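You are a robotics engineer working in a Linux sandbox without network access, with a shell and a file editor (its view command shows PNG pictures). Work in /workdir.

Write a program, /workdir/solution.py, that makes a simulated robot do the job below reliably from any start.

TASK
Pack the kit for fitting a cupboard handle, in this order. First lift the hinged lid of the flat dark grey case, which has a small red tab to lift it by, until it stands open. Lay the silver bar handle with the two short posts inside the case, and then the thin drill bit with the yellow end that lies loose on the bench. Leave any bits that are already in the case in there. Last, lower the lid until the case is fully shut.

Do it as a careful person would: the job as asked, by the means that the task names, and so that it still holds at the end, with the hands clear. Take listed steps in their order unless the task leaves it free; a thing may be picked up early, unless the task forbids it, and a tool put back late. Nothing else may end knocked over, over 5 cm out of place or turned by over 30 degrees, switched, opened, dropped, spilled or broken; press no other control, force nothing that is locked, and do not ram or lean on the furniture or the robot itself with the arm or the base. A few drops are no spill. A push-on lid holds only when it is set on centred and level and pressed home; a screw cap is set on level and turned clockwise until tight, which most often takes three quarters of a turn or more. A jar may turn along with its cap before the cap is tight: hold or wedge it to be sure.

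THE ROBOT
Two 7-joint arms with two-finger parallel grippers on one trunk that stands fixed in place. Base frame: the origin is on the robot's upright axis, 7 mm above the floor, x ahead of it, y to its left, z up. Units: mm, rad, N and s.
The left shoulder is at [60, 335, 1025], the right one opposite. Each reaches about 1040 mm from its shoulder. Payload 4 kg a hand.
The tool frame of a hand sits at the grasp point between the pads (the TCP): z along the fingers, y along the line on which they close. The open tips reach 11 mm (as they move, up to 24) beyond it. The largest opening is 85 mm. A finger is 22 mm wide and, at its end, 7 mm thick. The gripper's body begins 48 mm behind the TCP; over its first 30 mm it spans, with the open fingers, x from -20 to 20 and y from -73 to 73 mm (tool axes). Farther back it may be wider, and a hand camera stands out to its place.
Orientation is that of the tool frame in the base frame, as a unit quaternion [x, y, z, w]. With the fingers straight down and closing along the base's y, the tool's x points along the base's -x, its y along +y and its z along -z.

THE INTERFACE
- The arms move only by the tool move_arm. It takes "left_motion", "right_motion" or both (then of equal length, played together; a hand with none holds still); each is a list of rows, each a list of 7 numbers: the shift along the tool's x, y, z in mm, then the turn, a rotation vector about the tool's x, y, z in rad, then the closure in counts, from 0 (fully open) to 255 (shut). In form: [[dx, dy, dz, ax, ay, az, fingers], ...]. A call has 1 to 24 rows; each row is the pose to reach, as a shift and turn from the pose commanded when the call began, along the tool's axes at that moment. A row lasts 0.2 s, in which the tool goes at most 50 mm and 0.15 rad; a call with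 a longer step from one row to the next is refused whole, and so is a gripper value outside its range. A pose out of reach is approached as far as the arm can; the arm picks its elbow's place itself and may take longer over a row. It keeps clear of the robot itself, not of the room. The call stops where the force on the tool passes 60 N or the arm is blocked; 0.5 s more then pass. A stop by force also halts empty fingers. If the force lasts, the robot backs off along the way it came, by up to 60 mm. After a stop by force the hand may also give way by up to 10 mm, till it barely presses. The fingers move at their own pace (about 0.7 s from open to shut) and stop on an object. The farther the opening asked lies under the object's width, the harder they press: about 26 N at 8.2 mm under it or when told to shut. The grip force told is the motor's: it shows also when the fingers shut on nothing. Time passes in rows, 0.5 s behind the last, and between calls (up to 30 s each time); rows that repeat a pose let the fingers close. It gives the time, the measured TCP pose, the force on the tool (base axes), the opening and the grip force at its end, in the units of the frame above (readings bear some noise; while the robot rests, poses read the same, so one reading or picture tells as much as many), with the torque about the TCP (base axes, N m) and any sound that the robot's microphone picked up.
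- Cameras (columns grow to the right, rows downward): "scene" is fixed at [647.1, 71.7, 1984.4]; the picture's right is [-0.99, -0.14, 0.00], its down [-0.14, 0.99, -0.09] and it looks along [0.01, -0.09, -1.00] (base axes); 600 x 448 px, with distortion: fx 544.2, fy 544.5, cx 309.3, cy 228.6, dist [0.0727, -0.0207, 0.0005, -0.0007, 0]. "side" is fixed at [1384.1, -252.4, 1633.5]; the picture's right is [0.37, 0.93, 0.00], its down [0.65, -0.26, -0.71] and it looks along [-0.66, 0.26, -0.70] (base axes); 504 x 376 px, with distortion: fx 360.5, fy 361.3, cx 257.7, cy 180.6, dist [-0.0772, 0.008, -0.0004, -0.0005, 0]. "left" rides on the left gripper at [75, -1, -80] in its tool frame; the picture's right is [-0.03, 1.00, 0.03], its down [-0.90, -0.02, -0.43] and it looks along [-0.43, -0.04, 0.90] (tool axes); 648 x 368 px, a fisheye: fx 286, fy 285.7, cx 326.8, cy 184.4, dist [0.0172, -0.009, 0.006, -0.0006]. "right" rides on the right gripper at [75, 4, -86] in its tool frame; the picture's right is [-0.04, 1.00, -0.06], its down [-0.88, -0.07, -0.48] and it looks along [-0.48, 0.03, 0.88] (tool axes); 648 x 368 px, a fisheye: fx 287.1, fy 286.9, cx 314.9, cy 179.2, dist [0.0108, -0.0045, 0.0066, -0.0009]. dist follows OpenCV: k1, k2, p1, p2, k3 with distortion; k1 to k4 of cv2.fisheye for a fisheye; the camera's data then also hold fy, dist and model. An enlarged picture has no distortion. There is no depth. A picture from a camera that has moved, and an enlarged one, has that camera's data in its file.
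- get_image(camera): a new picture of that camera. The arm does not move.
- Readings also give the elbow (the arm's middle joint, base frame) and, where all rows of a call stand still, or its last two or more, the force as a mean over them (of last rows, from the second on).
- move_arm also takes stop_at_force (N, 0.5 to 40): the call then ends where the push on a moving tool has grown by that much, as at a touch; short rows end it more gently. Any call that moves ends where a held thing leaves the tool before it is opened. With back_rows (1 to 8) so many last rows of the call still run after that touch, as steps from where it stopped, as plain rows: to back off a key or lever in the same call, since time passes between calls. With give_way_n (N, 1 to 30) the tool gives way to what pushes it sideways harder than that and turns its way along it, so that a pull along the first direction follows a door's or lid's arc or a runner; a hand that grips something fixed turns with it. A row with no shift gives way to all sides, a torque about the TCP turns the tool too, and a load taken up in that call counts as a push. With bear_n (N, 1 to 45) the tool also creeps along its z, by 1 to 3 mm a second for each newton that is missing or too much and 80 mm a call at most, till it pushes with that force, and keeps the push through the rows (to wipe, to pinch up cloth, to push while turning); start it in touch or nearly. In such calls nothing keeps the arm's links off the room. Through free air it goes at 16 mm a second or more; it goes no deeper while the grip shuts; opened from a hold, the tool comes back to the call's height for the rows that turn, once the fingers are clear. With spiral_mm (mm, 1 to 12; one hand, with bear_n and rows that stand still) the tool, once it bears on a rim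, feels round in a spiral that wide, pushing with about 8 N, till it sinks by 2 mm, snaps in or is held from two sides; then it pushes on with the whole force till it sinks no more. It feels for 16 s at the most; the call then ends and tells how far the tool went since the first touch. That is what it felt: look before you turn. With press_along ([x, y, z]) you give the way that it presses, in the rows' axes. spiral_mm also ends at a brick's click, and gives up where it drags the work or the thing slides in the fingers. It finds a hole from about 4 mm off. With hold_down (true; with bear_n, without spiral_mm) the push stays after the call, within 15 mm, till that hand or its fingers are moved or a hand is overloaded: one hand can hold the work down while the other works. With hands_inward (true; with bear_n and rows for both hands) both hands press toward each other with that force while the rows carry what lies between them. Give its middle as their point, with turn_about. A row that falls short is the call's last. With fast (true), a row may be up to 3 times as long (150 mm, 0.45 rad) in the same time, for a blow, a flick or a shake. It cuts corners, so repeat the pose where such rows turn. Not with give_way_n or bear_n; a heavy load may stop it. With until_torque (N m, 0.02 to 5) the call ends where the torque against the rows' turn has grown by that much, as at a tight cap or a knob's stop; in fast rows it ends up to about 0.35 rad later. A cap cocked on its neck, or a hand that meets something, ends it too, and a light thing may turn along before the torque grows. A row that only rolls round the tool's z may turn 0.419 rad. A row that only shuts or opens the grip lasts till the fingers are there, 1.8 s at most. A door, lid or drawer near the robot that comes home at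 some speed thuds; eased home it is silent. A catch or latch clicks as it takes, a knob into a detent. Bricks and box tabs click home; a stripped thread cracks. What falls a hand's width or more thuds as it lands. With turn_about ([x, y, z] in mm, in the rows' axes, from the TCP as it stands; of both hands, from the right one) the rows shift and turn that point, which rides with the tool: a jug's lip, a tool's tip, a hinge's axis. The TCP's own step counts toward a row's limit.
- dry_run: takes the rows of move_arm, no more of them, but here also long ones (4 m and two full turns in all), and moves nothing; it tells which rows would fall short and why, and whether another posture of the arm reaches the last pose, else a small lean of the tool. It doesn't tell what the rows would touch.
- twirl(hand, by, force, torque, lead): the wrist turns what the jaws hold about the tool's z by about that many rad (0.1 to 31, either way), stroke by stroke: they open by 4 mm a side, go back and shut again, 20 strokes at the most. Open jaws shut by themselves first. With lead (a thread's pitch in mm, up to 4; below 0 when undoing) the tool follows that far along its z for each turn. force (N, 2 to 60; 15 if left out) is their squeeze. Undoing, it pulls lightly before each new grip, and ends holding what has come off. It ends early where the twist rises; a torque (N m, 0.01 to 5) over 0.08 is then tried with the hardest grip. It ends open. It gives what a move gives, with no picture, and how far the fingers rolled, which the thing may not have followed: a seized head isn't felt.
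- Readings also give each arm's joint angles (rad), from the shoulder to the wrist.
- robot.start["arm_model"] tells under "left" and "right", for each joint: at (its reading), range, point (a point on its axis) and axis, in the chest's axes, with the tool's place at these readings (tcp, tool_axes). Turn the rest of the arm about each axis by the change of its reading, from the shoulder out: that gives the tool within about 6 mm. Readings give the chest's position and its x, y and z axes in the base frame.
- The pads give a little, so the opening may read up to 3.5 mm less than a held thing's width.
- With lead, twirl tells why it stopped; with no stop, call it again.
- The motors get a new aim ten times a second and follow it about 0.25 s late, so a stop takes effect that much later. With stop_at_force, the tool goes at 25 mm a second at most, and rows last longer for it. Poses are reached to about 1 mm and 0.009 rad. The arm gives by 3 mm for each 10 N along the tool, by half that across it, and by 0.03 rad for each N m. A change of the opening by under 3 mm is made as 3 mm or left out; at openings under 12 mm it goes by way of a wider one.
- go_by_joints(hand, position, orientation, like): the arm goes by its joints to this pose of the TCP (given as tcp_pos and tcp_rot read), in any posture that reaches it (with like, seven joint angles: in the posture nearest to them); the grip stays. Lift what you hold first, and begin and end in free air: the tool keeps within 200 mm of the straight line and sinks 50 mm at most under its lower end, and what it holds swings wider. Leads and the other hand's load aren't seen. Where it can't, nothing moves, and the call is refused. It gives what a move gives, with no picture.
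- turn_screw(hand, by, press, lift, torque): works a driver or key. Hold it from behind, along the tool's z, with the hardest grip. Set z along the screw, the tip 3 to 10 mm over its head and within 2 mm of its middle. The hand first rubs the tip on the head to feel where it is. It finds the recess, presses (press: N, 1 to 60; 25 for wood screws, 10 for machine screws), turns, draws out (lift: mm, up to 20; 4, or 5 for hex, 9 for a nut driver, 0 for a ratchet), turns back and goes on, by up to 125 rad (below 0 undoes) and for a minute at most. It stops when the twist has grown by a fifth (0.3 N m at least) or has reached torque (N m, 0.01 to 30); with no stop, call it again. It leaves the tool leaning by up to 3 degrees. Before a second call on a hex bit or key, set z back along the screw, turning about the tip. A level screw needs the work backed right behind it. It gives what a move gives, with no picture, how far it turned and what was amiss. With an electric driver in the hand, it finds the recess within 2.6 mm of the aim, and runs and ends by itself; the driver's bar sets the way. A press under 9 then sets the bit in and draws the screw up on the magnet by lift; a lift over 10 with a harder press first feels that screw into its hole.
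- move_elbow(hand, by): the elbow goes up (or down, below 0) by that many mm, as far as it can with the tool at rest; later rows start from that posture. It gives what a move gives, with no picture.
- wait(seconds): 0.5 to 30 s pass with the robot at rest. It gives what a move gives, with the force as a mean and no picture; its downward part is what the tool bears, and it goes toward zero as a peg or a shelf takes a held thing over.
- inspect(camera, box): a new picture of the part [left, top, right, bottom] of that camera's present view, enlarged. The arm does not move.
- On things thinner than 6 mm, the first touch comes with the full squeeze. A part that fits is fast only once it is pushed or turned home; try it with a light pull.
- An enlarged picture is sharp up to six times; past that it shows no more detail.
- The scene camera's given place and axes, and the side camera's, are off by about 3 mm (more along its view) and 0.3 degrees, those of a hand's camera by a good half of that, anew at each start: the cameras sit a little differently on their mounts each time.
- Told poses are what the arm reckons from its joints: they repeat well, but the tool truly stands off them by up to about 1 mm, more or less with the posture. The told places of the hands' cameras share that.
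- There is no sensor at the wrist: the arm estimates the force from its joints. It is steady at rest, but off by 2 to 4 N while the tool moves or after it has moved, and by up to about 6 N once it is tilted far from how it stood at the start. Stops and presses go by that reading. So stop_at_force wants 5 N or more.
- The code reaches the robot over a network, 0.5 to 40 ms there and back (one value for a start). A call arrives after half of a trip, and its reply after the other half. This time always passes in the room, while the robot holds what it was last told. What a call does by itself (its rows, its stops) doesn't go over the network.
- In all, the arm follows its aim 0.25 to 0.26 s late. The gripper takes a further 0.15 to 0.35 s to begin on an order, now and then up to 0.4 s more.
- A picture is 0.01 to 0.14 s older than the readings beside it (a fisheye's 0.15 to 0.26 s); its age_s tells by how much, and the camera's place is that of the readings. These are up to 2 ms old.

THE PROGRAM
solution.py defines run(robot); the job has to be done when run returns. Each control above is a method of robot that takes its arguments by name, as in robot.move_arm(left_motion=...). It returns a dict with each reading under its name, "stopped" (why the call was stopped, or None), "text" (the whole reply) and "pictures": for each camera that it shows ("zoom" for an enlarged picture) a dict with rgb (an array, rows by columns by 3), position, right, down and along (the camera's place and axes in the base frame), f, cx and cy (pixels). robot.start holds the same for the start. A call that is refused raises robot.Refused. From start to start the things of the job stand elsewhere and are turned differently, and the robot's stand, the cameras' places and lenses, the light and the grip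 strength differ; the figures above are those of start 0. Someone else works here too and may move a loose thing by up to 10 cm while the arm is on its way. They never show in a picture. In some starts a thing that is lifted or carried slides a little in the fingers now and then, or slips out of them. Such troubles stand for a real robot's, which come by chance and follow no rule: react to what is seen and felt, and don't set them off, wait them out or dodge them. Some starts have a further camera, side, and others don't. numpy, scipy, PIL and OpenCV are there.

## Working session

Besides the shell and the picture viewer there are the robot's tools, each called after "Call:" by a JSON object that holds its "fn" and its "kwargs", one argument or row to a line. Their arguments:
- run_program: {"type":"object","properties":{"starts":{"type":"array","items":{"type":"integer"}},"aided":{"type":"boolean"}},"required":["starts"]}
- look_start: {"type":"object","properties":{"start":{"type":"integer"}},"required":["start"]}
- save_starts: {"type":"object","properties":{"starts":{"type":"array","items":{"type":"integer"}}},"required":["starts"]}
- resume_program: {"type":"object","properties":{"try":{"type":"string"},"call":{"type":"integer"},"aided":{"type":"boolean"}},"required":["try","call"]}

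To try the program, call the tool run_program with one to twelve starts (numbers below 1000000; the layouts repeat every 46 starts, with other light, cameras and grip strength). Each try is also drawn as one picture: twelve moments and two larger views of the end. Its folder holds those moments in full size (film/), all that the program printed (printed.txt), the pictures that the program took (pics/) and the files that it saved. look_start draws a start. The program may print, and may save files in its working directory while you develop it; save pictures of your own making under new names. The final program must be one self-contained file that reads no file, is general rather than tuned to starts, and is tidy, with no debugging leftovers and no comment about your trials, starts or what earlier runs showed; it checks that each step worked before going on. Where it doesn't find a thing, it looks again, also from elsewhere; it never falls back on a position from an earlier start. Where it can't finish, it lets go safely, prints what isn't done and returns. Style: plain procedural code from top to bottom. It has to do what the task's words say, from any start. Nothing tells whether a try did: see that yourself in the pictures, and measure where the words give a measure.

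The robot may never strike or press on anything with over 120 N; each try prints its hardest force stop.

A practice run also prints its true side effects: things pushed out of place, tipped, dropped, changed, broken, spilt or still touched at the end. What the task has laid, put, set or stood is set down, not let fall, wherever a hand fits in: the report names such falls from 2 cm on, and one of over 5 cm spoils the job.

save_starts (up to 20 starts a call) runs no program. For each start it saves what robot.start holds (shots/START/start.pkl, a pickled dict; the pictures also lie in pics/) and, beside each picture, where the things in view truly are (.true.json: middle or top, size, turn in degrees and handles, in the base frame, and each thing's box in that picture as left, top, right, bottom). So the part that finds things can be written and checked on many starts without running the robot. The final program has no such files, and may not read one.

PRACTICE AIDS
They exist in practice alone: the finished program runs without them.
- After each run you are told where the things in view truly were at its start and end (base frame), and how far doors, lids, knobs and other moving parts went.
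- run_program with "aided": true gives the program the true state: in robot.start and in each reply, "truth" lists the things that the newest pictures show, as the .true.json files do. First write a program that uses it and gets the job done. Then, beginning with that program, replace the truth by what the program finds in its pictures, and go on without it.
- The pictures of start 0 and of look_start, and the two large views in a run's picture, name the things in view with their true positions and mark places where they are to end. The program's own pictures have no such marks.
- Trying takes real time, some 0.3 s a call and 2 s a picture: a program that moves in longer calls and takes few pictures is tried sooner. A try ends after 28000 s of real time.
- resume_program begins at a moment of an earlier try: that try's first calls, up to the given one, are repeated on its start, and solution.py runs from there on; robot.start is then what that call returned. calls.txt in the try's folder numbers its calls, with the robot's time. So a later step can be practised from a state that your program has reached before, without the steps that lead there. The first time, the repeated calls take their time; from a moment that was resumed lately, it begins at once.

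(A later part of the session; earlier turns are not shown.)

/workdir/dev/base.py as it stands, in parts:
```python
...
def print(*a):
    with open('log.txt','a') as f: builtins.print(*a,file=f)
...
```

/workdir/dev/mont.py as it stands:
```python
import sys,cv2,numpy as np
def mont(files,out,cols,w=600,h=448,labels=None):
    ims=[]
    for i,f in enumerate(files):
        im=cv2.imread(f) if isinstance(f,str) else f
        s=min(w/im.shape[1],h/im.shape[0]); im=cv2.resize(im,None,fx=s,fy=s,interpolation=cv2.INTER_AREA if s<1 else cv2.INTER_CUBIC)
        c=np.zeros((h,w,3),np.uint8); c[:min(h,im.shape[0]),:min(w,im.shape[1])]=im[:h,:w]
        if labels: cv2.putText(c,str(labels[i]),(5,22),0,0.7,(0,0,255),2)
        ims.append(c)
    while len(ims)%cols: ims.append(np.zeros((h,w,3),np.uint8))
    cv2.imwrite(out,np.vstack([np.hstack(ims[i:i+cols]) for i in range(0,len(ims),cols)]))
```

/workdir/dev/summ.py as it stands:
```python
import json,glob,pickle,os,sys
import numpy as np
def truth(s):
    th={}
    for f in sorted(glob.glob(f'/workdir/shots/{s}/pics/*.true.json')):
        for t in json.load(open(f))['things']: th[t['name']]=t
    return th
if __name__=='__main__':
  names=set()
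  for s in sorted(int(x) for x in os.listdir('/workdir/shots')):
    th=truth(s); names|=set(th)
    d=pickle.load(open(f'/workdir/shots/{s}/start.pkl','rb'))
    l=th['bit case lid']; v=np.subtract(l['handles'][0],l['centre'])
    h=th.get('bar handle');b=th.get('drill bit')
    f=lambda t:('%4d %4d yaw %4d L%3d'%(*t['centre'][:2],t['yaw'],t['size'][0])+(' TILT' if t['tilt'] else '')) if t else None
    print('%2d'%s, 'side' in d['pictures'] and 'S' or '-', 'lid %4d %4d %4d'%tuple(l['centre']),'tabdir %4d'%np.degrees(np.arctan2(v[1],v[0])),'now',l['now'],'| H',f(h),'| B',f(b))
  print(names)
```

View /workdir/dev/m0.png

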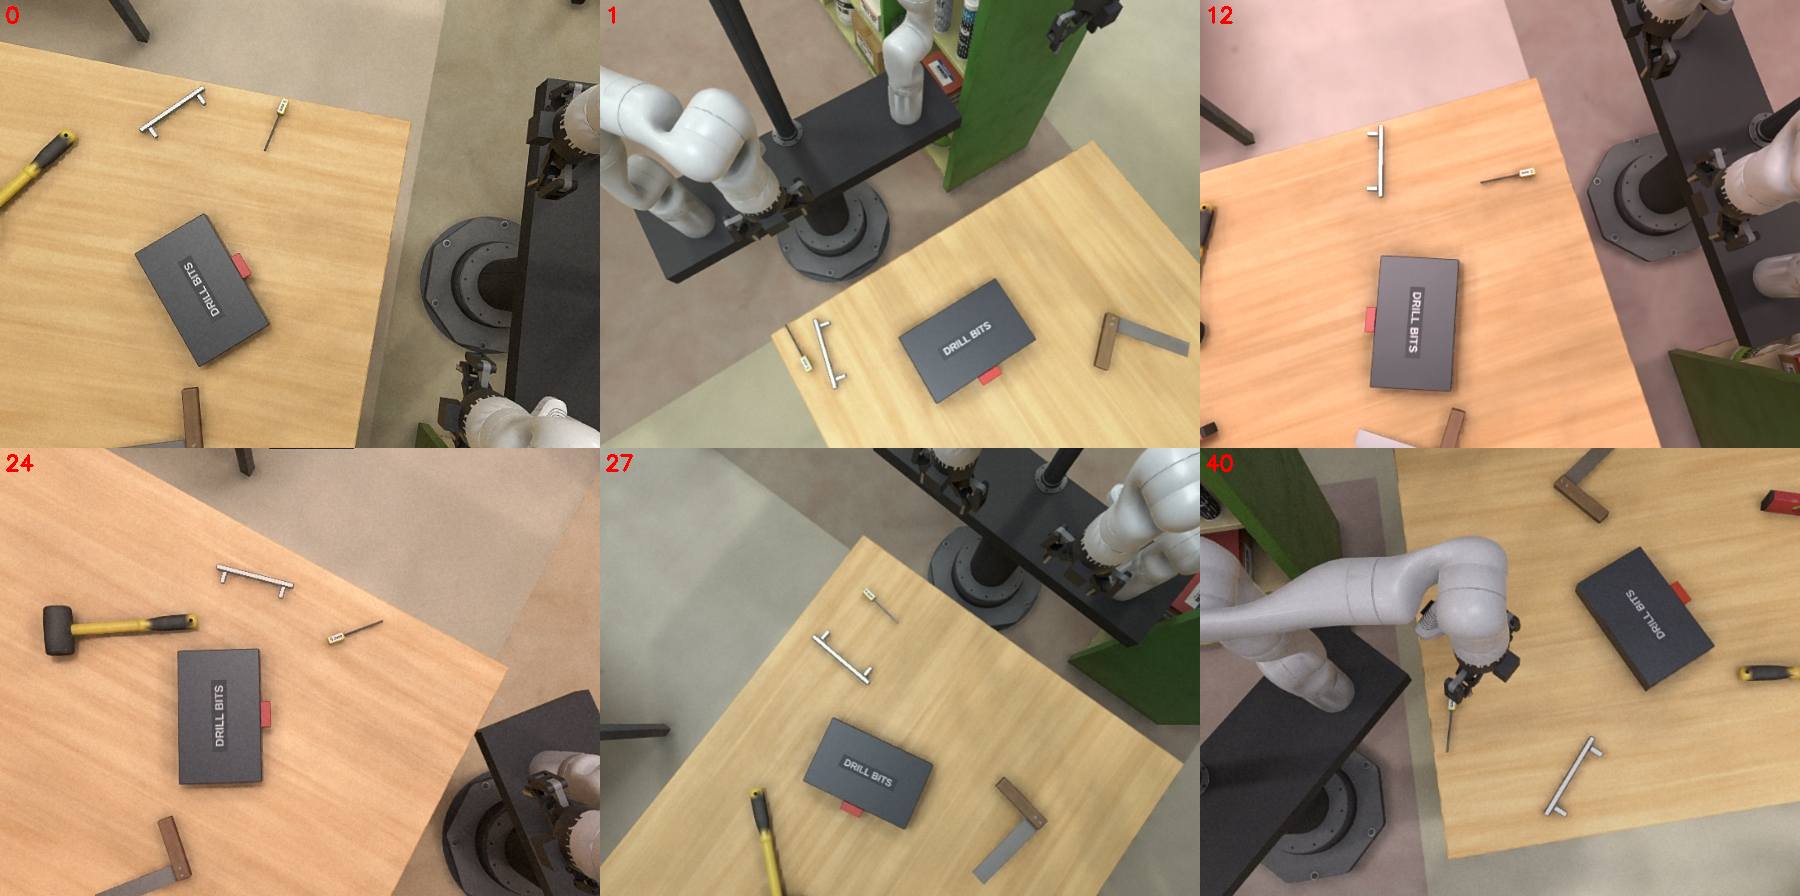

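View /workdir/dev/m1.png

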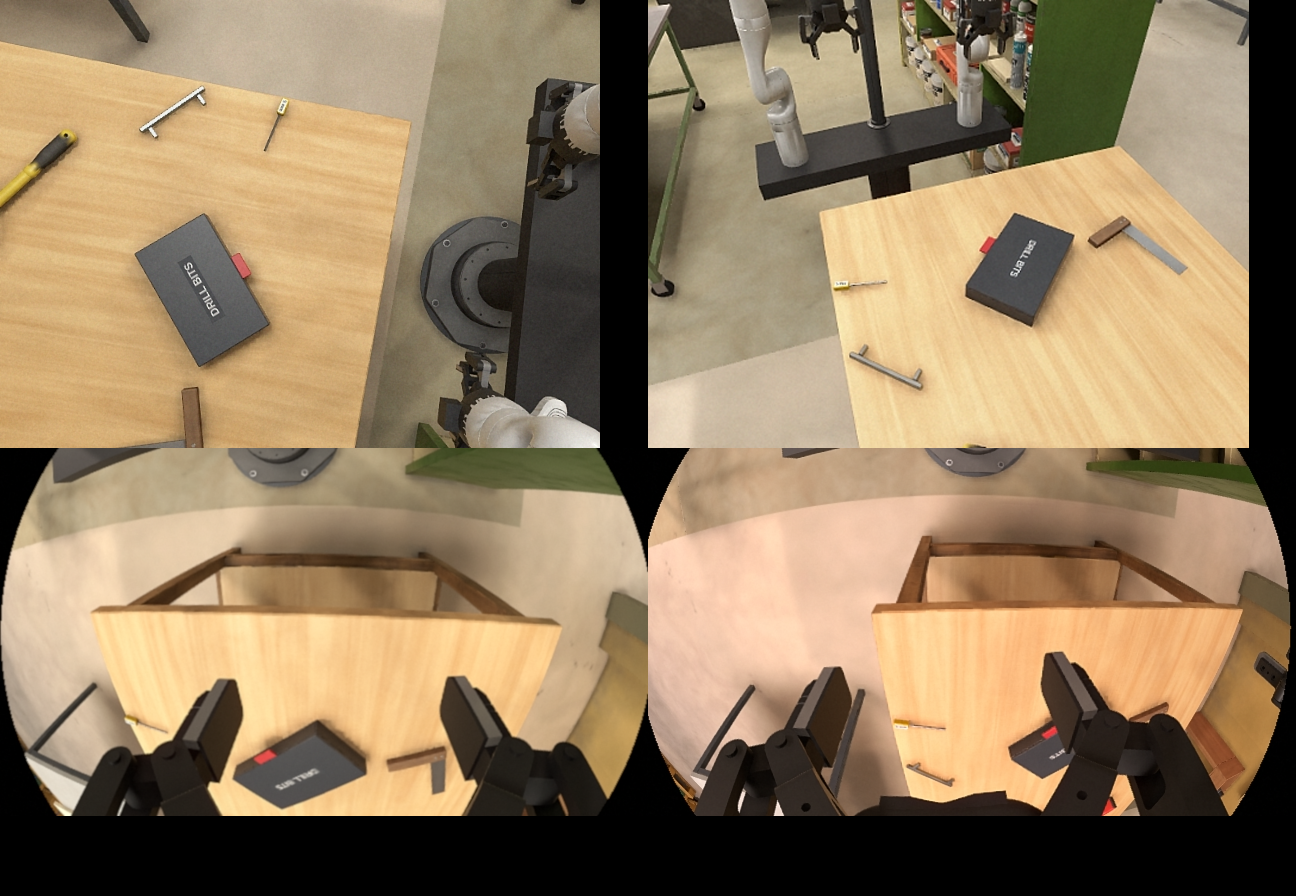

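```bash
mkdir -p /workdir/src; cd /workdir; cat > dev/v0.py <<'EOF'
import numpy as np, cv2, pickle, sys
sys.path.insert(0,'/workdir/dev')
from mont import mont
from summ import truth
def project(pic, points):
    d = np.asarray(points, float) - pic["position"]
    x, y, z = d @ pic["right"], d @ pic["down"], d @ pic["along"]
    k = list(pic.get("dist", [])) + [0.0] * 5
    if pic.get("model") == "fisheye":
        r = np.hypot(x, y) + 1e-9
        t = np.minimum(np.arctan2(r, z), 1.5)
        gain = t * (1 + k[0] * t**2 + k[1] * t**4 + k[2] * t**6 + k[3] * t**8) / r
        a, b = x * gain, y * gain
    else:
        z = np.maximum(z, 0.75 * np.hypot(x, y) + 1e-6)
        x, y = x / z, y / z
        rr = x * x + y * y
        gain = 1 + k[0] * rr + k[1] * rr**2 + k[4] * rr**3
        a = x * gain + 2 * k[2] * x * y + k[3] * (rr + 2 * x * x)
        b = y * gain + 2 * k[3] * x * y + k[2] * (rr + 2 * y * y)
    return np.stack([pic["cx"] + pic["f"] * a, pic["cy"] + pic.get("fy", pic["f"]) * b], -1)
def top(pic,z,x0=-200,x1=1400,y0=-1200,y1=1200,s=4):
    X,Y=np.meshgrid(np.arange(x1,x0,-s),np.arange(y1,y0,-s),indexing='ij')
    uv=project(pic,np.stack([X,Y,np.full(X.shape,z)],-1)).astype(np.float32)
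    return cv2.remap(pic['rgb'],uv,None,cv2.INTER_LINEAR)
def start(s): return pickle.load(open(f'/workdir/shots/{s}/start.pkl','rb'))
if __name__=='__main__':
    for s in range(46):
        d=start(s); print(s,d['left_tcp_pos'],d['right_tcp_pos'],np.round(d['pictures']['scene']['position']),[ (n,t.get('centre')) for n,t in truth(s).items() if n in('screw box','sealant cartridge','spray can')][:1])
EOF
python3 dev/v0.py
```

```text
0 [406.0, 216.0, 1171.2] [344.9, -150.3, 1211.7] [ 647.   72. 1984.] []
1 [317.1, 567.2, 1173.0] [357.5, -116.3, 1173.5] [ 692.  -67. 1960.] [('screw box', [31.0, 606.0, 1233.0])]
2 [348.9, 141.2, 1221.8] [338.3, -165.1, 1174.9] [ 792.  308. 1878.] []
3 [307.3, 578.0, 1183.0] [357.8, -115.8, 1183.6] [ 820.  394. 1986.] [('screw box', [59.0, 598.0, 1243.0])]
4 [385.1, 251.1, 1170.0] [372.2, -54.5, 1169.7] [ 654.   98. 1936.] []
5 [350.6, 137.3, 1212.7] [349.8, -136.0, 1169.6] [ 632. -231. 1938.] []
6 [343.4, 154.8, 1171.7] [349.0, -139.7, 1172.0] [ 358.   22. 1878.] []
7 [330.7, 318.5, 1227.3] [459.6, -17.4, 1179.8] [ 898.  469. 2258.] []
8 [315.4, 205.0, 1217.2] [372.5, -53.7, 1173.4] [ 847.   66. 1880.] []
9 [338.3, 163.8, 1185.6] [369.2, -71.9, 1185.1] [ 508.   94. 1963.] []
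10 [355.3, 292.8, 1226.1] [365.8, -87.2, 1212.5] [ 356.  235. 1928.] []
11 [391.0, 241.7, 1177.8] [355.0, -122.3, 1177.7] [ 496.  100. 1985.] []
12 [343.9, 153.5, 1187.6] [354.8, -123.7, 1188.0] [ 714.  202. 2024.] []
13 [345.2, 150.0, 1179.7] [332.2, -177.4, 1179.1] [ 969.  -90. 1909.] []
14 [371.5, 269.7, 1178.2] [365.9, -87.2, 1178.6] [ 920.  366. 1965.] []
15 [299.6, 585.3, 1168.6] [346.6, -144.4, 1206.3] [ 435.  303. 2009.] [('sealant cartridge', [67.0, 610.0, 898.0])]
16 [348.1, 142.1, 1183.6] [356.1, -121.1, 1226.2] [ 382.  260. 1966.] []
17 [358.7, 112.9, 1191.4] [340.6, -159.0, 1168.4] [ 568.   16. 1906.] []
18 [327.6, 185.2, 1184.3] [365.3, -90.6, 1183.9] [ 668.   10. 1980.] []
19 [316.3, 202.7, 1223.7] [354.3, -126.2, 1179.8] [ 660.  136. 2003.] []
20 [337.3, 312.4, 1209.4] [375.6, -20.0, 1239.8] [ 828.  109. 1938.] []
21 [396.8, 232.0, 1173.5] [352.3, -131.5, 1200.9] [ 619.   54. 1912.] []
22 [347.0, 145.9, 1222.8] [350.8, -136.5, 1182.4] [ 703. -273. 1918.] []
23 [308.7, 214.2, 1231.2] [372.9, -47.9, 1226.4] [ 757.  -77. 1958.] []
24 [458.5, -32.3, 1178.3] [263.8, -376.4, 1225.6] [ 519. -613. 2042.] [('spray can', [411.0, 369.0, 1300.0])]
25 [360.2, 406.3, 1170.6] [459.5, -24.7, 1170.7] [ 581.   86. 1984.] []
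26 [373.4, 267.9, 1177.7] [371.2, -60.8, 1177.9] [ 517. -385. 2221.] []
27 [338.9, 162.8, 1177.0] [361.9, -104.8, 1176.7] [ 747.   85. 1994.] []
28 [395.6, 235.9, 1183.1] [372.9, -46.9, 1215.8] [ 911.  210. 1972.] []
29 [381.8, 257.1, 1181.0] [370.6, -64.2, 1181.2] [ 752.  168. 1902.] []
30 [315.0, 205.3, 1204.0] [354.0, -127.3, 1216.6] [ 818. -124. 1944.] []
31 [340.9, 159.3, 1171.5] [341.7, -157.7, 1171.0] [ 729.   61. 1982.] []
32 [312.9, 571.8, 1186.8] [357.9, -116.0, 1219.3] [ 263.   65. 1993.] [('sealant cartridge', [31.0, 571.0, 916.0])]
33 [343.6, 152.5, 1175.7] [352.1, -133.4, 1175.6] [ 642.  323. 1919.] []
34 [383.4, 254.4, 1172.7] [354.7, -126.0, 1172.5] [ 820.  110. 1968.] []
35 [320.7, 197.6, 1209.1] [368.4, -77.0, 1176.9] [ 652.  172. 2051.] []
36 [380.9, 258.9, 1173.5] [365.2, -88.8, 1173.0] [ 612.  248. 1886.] []
37 [361.3, 102.0, 1176.1] [374.2, -266.2, 1176.0] [ 463. -287. 1900.] []
38 [396.7, 232.9, 1178.9] [370.9, -62.0, 1178.8] [ 751. -264. 1917.] []
39 [355.0, 411.2, 1204.8] [374.7, 38.9, 1178.1] [ 769.  235. 1973.] []
40 [373.6, 498.7, 1179.6] [375.9, 2.8, 1241.3] [ 547.  332. 2075.] []
41 [333.8, 173.7, 1177.9] [359.4, -111.1, 1177.6] [ 679. -496. 2193.] []
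42 [353.2, 130.9, 1206.2] [377.6, -262.1, 1203.2] [ 882.   74. 1931.] []
43 [345.4, 148.9, 1171.5] [356.1, -120.6, 1171.4] [ 996.   26. 1979.] []
44 [301.4, 225.5, 1224.8] [458.0, -36.9, 1178.8] [ 634.   -4. 1912.] []
45 [400.5, 431.8, 1182.2] [458.6, -32.8, 1181.9] [ 675.  111. 2012.] []
```

```bash
cd /workdir; cat > dev/t.py <<'EOF'
from v0 import *
ims=[]
for s in range(46):
    d=start(s); z=truth(s)['bit case lid']['centre'][2]-40
    im=top(d['pictures']['scene'],z,0,1400,-1100,1100,8)[...,::-1].copy()
    for y in (335,-335): cv2.circle(im,(int((1100-y)/8),int((1400-60)/8)),4,(0,0,255),-1)
    ims.append(im)
mont(ims,'dev/m0.png',7,275,175,labels=range(46))
L=(1,3,24,32,39,40,7,45)
mont([f'shots/{s}/pics/000_side.png' for s in L],'dev/m1.png',4,504,376,labels=L)
for s in (1,3,24,40): print(s,start(s)['left_joint angles'],start(s)['right_joint angles'])
EOF
python3 dev/t.py
```

```text
1 [-0.278, 0.087, 0.538, 1.372, -0.047, 1.696, -2.334] [0.599, 0.131, -0.024, 1.309, 0.003, 1.702, 2.52]
3 [-0.431, 0.089, 0.412, 1.332, -0.037, 1.728, -2.307] [0.586, 0.136, -0.042, 1.271, 0.005, 1.735, 2.515]
24 [0.733, 0.635, -0.007, 0.531, 0.005, 1.976, 2.405] [-1.21, -0.278, -0.595, 1.447, -0.164, 1.922, -2.567]
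40 [0.237, 0.122, 0.873, 1.339, -0.094, 1.723, -2.525] [0.812, 0.442, 0.005, 0.649, -0.002, 2.049, 2.334]
```

View /workdir/dev/m0.png

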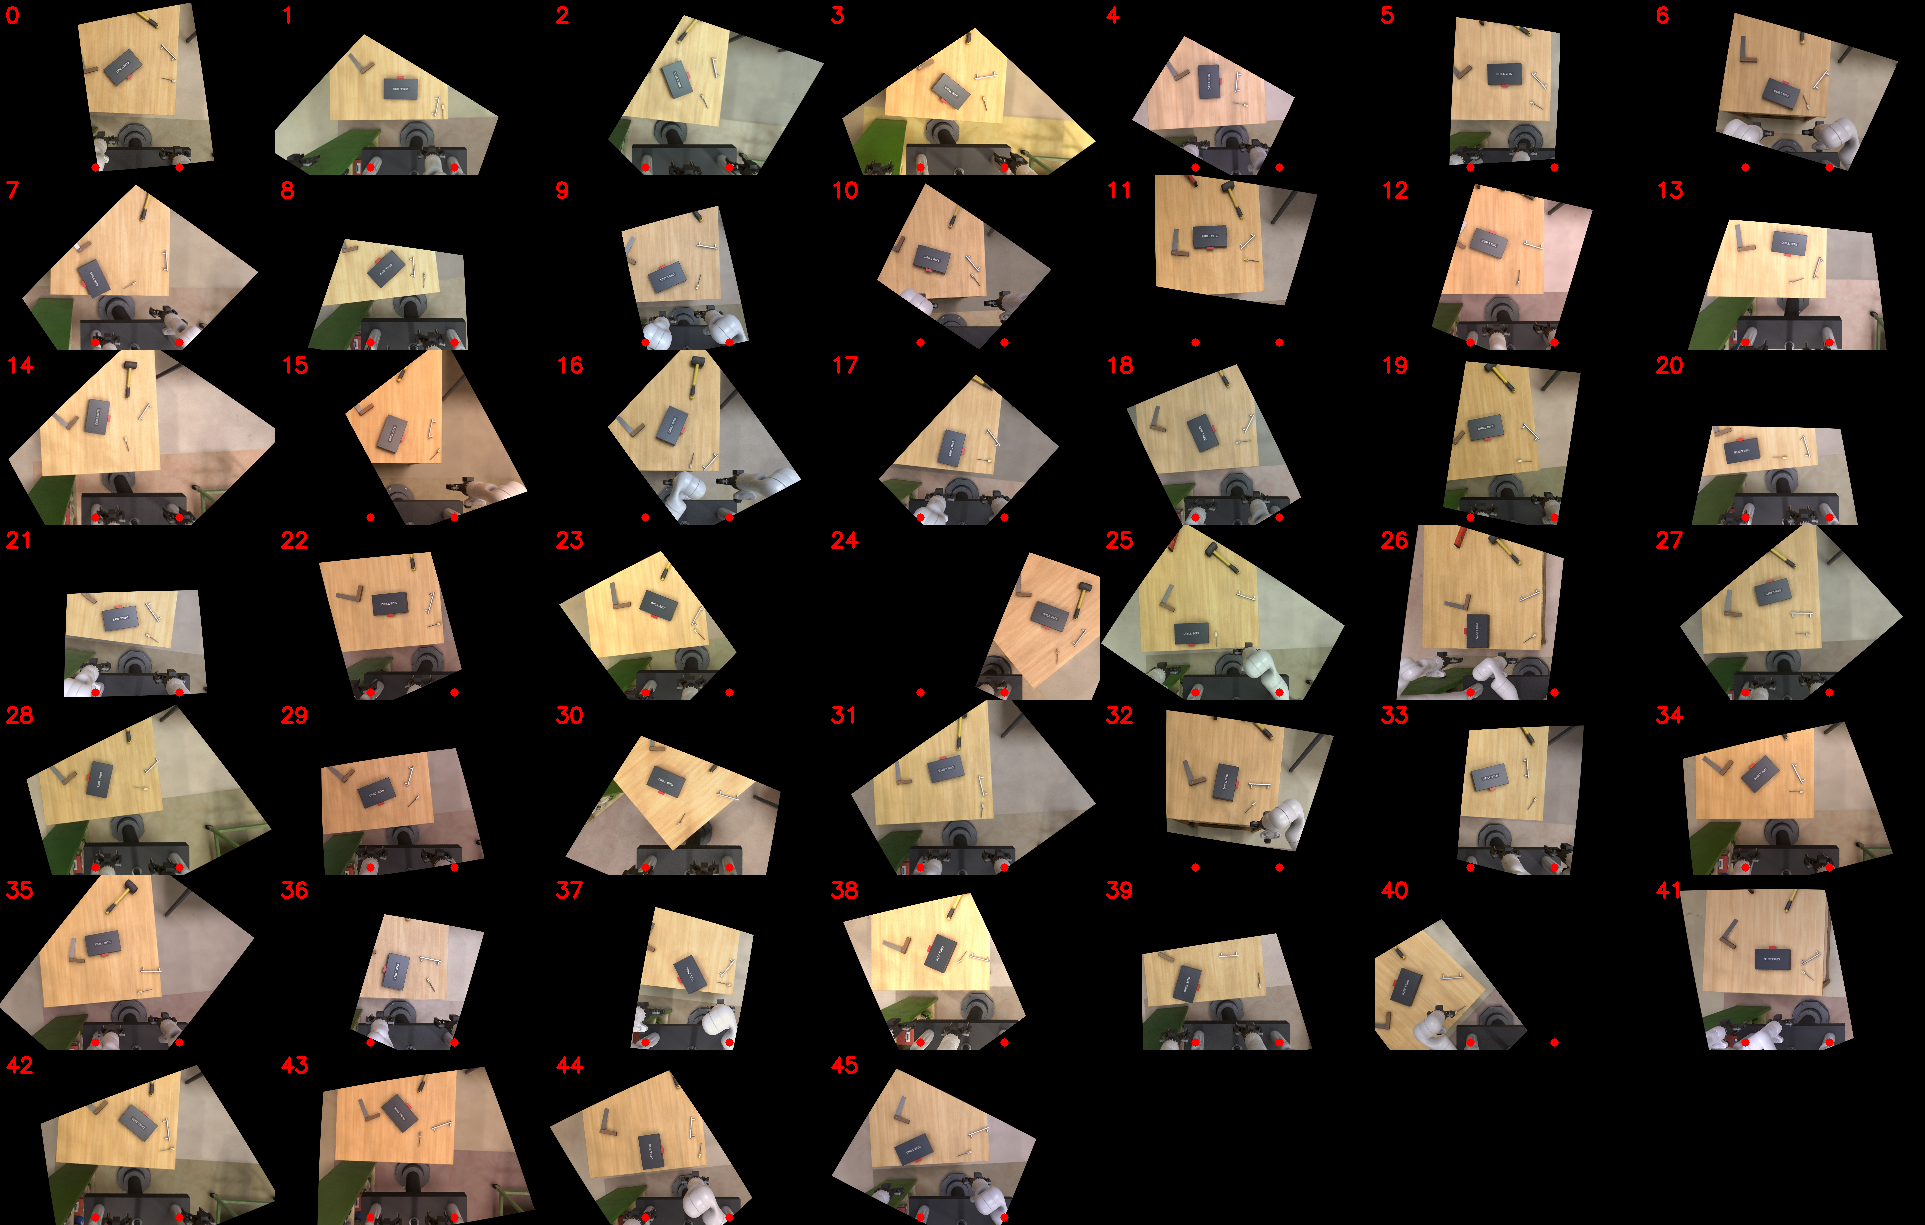

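View /workdir/dev/m1.png

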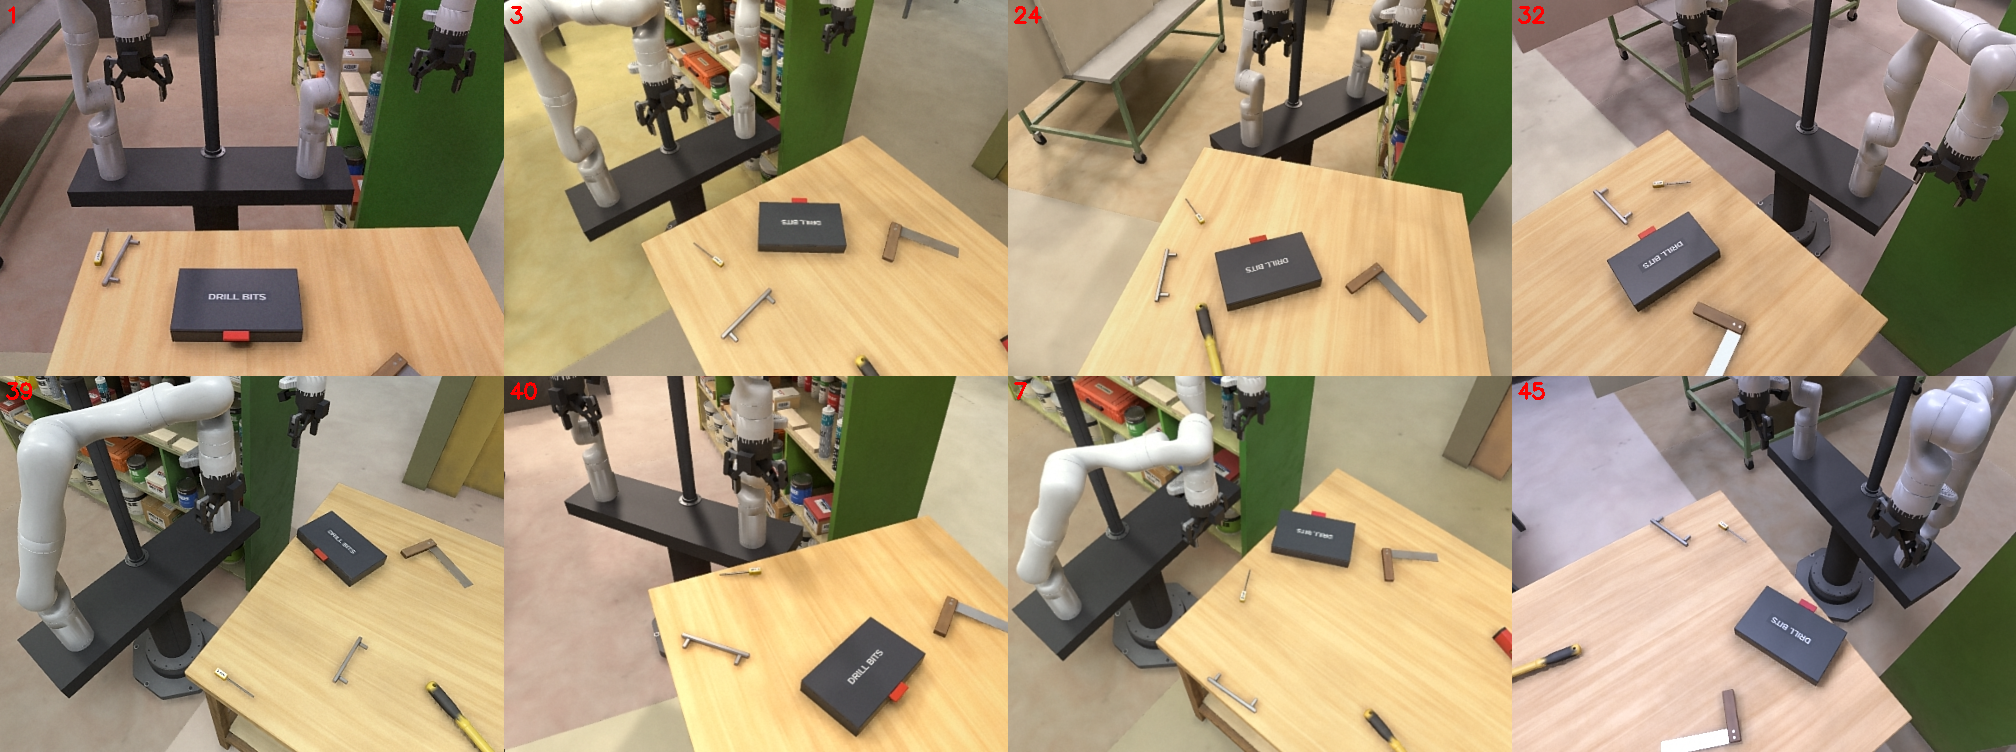

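```bash
cd /workdir; cat > dev/t.py <<'EOF'
from v0 import *
ims=[];lab=[]
for s in (3,15,18,24,40,8,30,26):
    d=start(s); z=truth(s)['bit case lid']['centre'][2]-40
    for c in ('scene','side','left','right'):
        im=top(d['pictures'][c],z,100,1200,-1100,1100,4.6)[...,::-1].copy()
        ims.append(im); lab.append(f'{s}{c}')
mont(ims,'dev/m0.png',4,480,240,labels=lab)
# colour statistics
for s in range(0,60):
    d=start(s); T=truth(s); L=T['bit case lid']; c=np.array(L['centre']); t=np.array(L['handles'][0]); f=(t-c)/np.linalg.norm(t-c); a=np.cross(f,[0,0,1])
    out=[]
    for cam in ('scene','side'):
        p=d['pictures'][cam]
        for q in (t+[0,0,4],c+f*50+a*60,c-f*120-[0,0,40]):
            u,v=project(p,q).round().astype(int)
            try: out.append(np.median(p['rgb'][v-1:v+2,u-1:u+2].reshape(-1,3),0).astype(int).tolist())
            except: out.append(None)
    print(s,*out)
EOF
python3 dev/t.py 2>/dev/null
```

```text
0 [204, 100, 98] [96, 96, 95] [193, 158, 109] [210, 71, 70] [77, 77, 79] [216, 178, 126]
1 [213, 100, 91] [108, 115, 122] [228, 199, 145] [219, 67, 62] [84, 81, 95] [175, 147, 130]
2 [216, 135, 143] [118, 135, 137] [210, 190, 141] [200, 65, 80] [69, 74, 80] [218, 186, 147]
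3 [255, 112, 96] [137, 132, 123] [255, 226, 152] [213, 75, 62] [75, 75, 75] [231, 195, 135]
4 [218, 167, 153] [100, 98, 114] [210, 168, 142] [195, 61, 55] [72, 67, 67] [69, 62, 60]
5 [181, 68, 78] [66, 71, 77] [211, 181, 142] [202, 89, 101] [92, 98, 104] [235, 207, 162]
6 [182, 77, 91] [93, 92, 100] [179, 141, 105] [230, 71, 69] [80, 79, 81] [228, 197, 138]
7 [237, 79, 89] [96, 94, 103] [230, 183, 136] [224, 78, 88] [82, 86, 91] [238, 199, 137]
8 [210, 85, 78] [92, 96, 103] [232, 216, 167] [236, 117, 92] [113, 113, 114] [247, 226, 159]
9 [189, 110, 96] [100, 110, 127] [189, 162, 132] [236, 89, 63] [97, 103, 113] [109, 114, 111]
10 [198, 89, 97] [86, 82, 91] [204, 159, 123] [191, 72, 70] [83, 82, 88] [193, 154, 106]
11 [187, 79, 87] [73, 73, 81] [189, 148, 105] [196, 79, 86] [78, 81, 93] [214, 176, 137]
12 [244, 122, 121] [145, 133, 140] [234, 172, 126] [193, 69, 71] [76, 73, 78] [207, 159, 114]
13 [245, 113, 108] [110, 110, 123] [253, 218, 172] [229, 78, 76] [85, 80, 91] [240, 198, 157]
14 [241, 124, 125] [124, 116, 122] [234, 188, 137] [239, 83, 59] [91, 91, 96] [92, 89, 88]
15 [248, 124, 115] [147, 126, 121] [230, 162, 108] [223, 103, 85] [101, 103, 103] [237, 215, 151]
16 [198, 113, 111] [110, 122, 139] [186, 163, 122] [241, 84, 84] [90, 95, 104] [242, 203, 147]
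17 [223, 104, 118] [98, 104, 117] [197, 165, 122] [254, 91, 92] [104, 104, 118] [255, 210, 156]
18 [178, 83, 97] [78, 86, 93] [170, 151, 113] [174, 65, 71] [75, 76, 76] [73, 72, 74]
19 [184, 81, 81] [79, 83, 85] [185, 154, 100] [203, 68, 59] [72, 69, 76] [209, 165, 119]
20 [232, 78, 73] [88, 89, 103] [227, 185, 140] [249, 152, 155] [147, 148, 171] [230, 198, 158]
21 [238, 118, 102] [128, 129, 145] [221, 190, 143] [237, 100, 77] [102, 98, 111] [230, 195, 150]
22 [188, 65, 63] [71, 65, 70] [216, 162, 115] [210, 93, 70] [84, 89, 88] [215, 188, 124]
23 [231, 71, 65] [79, 83, 85] [249, 208, 141] [230, 86, 91] [98, 99, 110] [250, 205, 158]
24 [202, 97, 96] [97, 93, 96] [219, 170, 132] [199, 83, 53] [90, 85, 86] [227, 191, 140]
25 [163, 69, 64] [62, 69, 70] [182, 161, 106] [193, 69, 64] [68, 69, 70] [222, 176, 122]
26 [172, 52, 46] [58, 58, 66] [198, 161, 113] [198, 77, 89] [83, 79, 88] [237, 187, 142]
27 [166, 95, 81] [92, 100, 106] [205, 182, 138] [168, 67, 69] [68, 69, 84] [206, 170, 144]
28 [190, 72, 49] [79, 83, 85] [212, 183, 124] [204, 77, 59] [75, 75, 84] [243, 206, 155]
29 [171, 61, 58] [66, 60, 66] [177, 128, 92] [184, 73, 59] [71, 68, 64] [190, 145, 95]
30 [249, 75, 87] [85, 89, 90] [226, 181, 125] [240, 125, 101] [106, 99, 102] [217, 166, 118]
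31 [205, 89, 91] [100, 106, 118] [218, 193, 144] [204, 60, 66] [67, 71, 78] [232, 207, 148]
32 [192, 83, 79] [87, 87, 91] [174, 141, 99] [219, 97, 87] [104, 103, 113] [202, 162, 122]
33 [218, 119, 111] [113, 115, 125] [196, 166, 120] [243, 104, 90] [108, 98, 107] [246, 198, 152]
34 [218, 77, 63] [101, 95, 103] [233, 179, 128] [214, 105, 101] [98, 99, 113] [223, 190, 152]
35 [212, 91, 93] [92, 84, 93] [210, 160, 112] [231, 76, 72] [91, 85, 92] [234, 180, 115]
36 [217, 104, 119] [118, 118, 140] [216, 179, 155] [227, 74, 67] [78, 81, 95] [237, 193, 150]
37 [195, 78, 65] [79, 81, 92] [223, 182, 134] [237, 94, 90] [97, 98, 114] [252, 217, 166]
38 [249, 78, 79] [90, 87, 90] [254, 225, 159] [191, 89, 85] [85, 89, 92] [219, 178, 128]
39 [153, 70, 59] [63, 65, 74] [206, 175, 129] [187, 77, 58] [66, 71, 78] [209, 189, 143]
40 [168, 59, 44] [60, 61, 67] [199, 166, 122] [225, 72, 47] [75, 73, 77] [255, 214, 140]
41 [180, 61, 57] [66, 67, 83] [213, 179, 147] [228, 110, 102] [103, 111, 122] [248, 229, 179]
42 [222, 127, 111] [122, 120, 122] [228, 186, 129] [228, 69, 46] [77, 75, 79] [253, 197, 126]
43 [217, 89, 92] [101, 89, 92] [228, 162, 109] [212, 52, 51] [67, 65, 65] [222, 169, 101]
44 [208, 74, 80] [76, 74, 80] [206, 162, 111] [197, 61, 63] [65, 69, 77] [192, 166, 121]
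45 [173, 63, 64] [61, 63, 77] [189, 157, 122] [198, 88, 113] [84, 91, 111] [219, 189, 174]
46 [98, 57, 56] [68, 68, 71] [182, 149, 98] [201, 63, 49] [67, 69, 70] [200, 161, 105]
47 [216, 106, 104] [118, 114, 122] [237, 190, 149] [228, 77, 61] [77, 83, 87] [78, 81, 81]
48 [229, 90, 96] [92, 94, 111] [205, 164, 113] [227, 90, 106] [111, 102, 111] [209, 152, 116]
49 [220, 72, 65] [76, 80, 85] [222, 192, 135] [220, 78, 80] [87, 86, 104] [226, 189, 157]
50 [230, 126, 140] [127, 125, 138] [209, 165, 135] [208, 77, 71] [75, 79, 84] [212, 174, 130]
51 [201, 96, 85] [100, 100, 100] [202, 167, 105] [186, 59, 53] [60, 67, 80] [210, 193, 145]
52 [236, 116, 125] [115, 122, 137] [228, 187, 150] [225, 114, 103] [93, 99, 107] [217, 194, 150]
53 [179, 78, 59] [77, 77, 84] [216, 179, 138] [180, 77, 58] [65, 70, 79] [216, 187, 141]
54 [200, 153, 111] [145, 136, 142] [251, 208, 157] [244, 94, 67] [94, 86, 90] [255, 216, 162]
55 [192, 81, 92] [79, 86, 103] [218, 190, 163] [234, 111, 131] [113, 122, 144] [238, 215, 189]
56 [212, 84, 79] [84, 89, 92] [220, 187, 125] [186, 84, 59] [78, 82, 86] [220, 200, 144]
57 [201, 79, 72] [79, 75, 74] [202, 160, 106] [229, 67, 55] [75, 81, 80] [225, 189, 120]
58 [211, 105, 103] [120, 112, 121] [212, 166, 121] [253, 101, 107] [119, 108, 108] [254, 193, 134]
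59 [206, 70, 76] [71, 76, 89] [215, 183, 144] [227, 102, 97] [106, 110, 115] [246, 222, 170]
```

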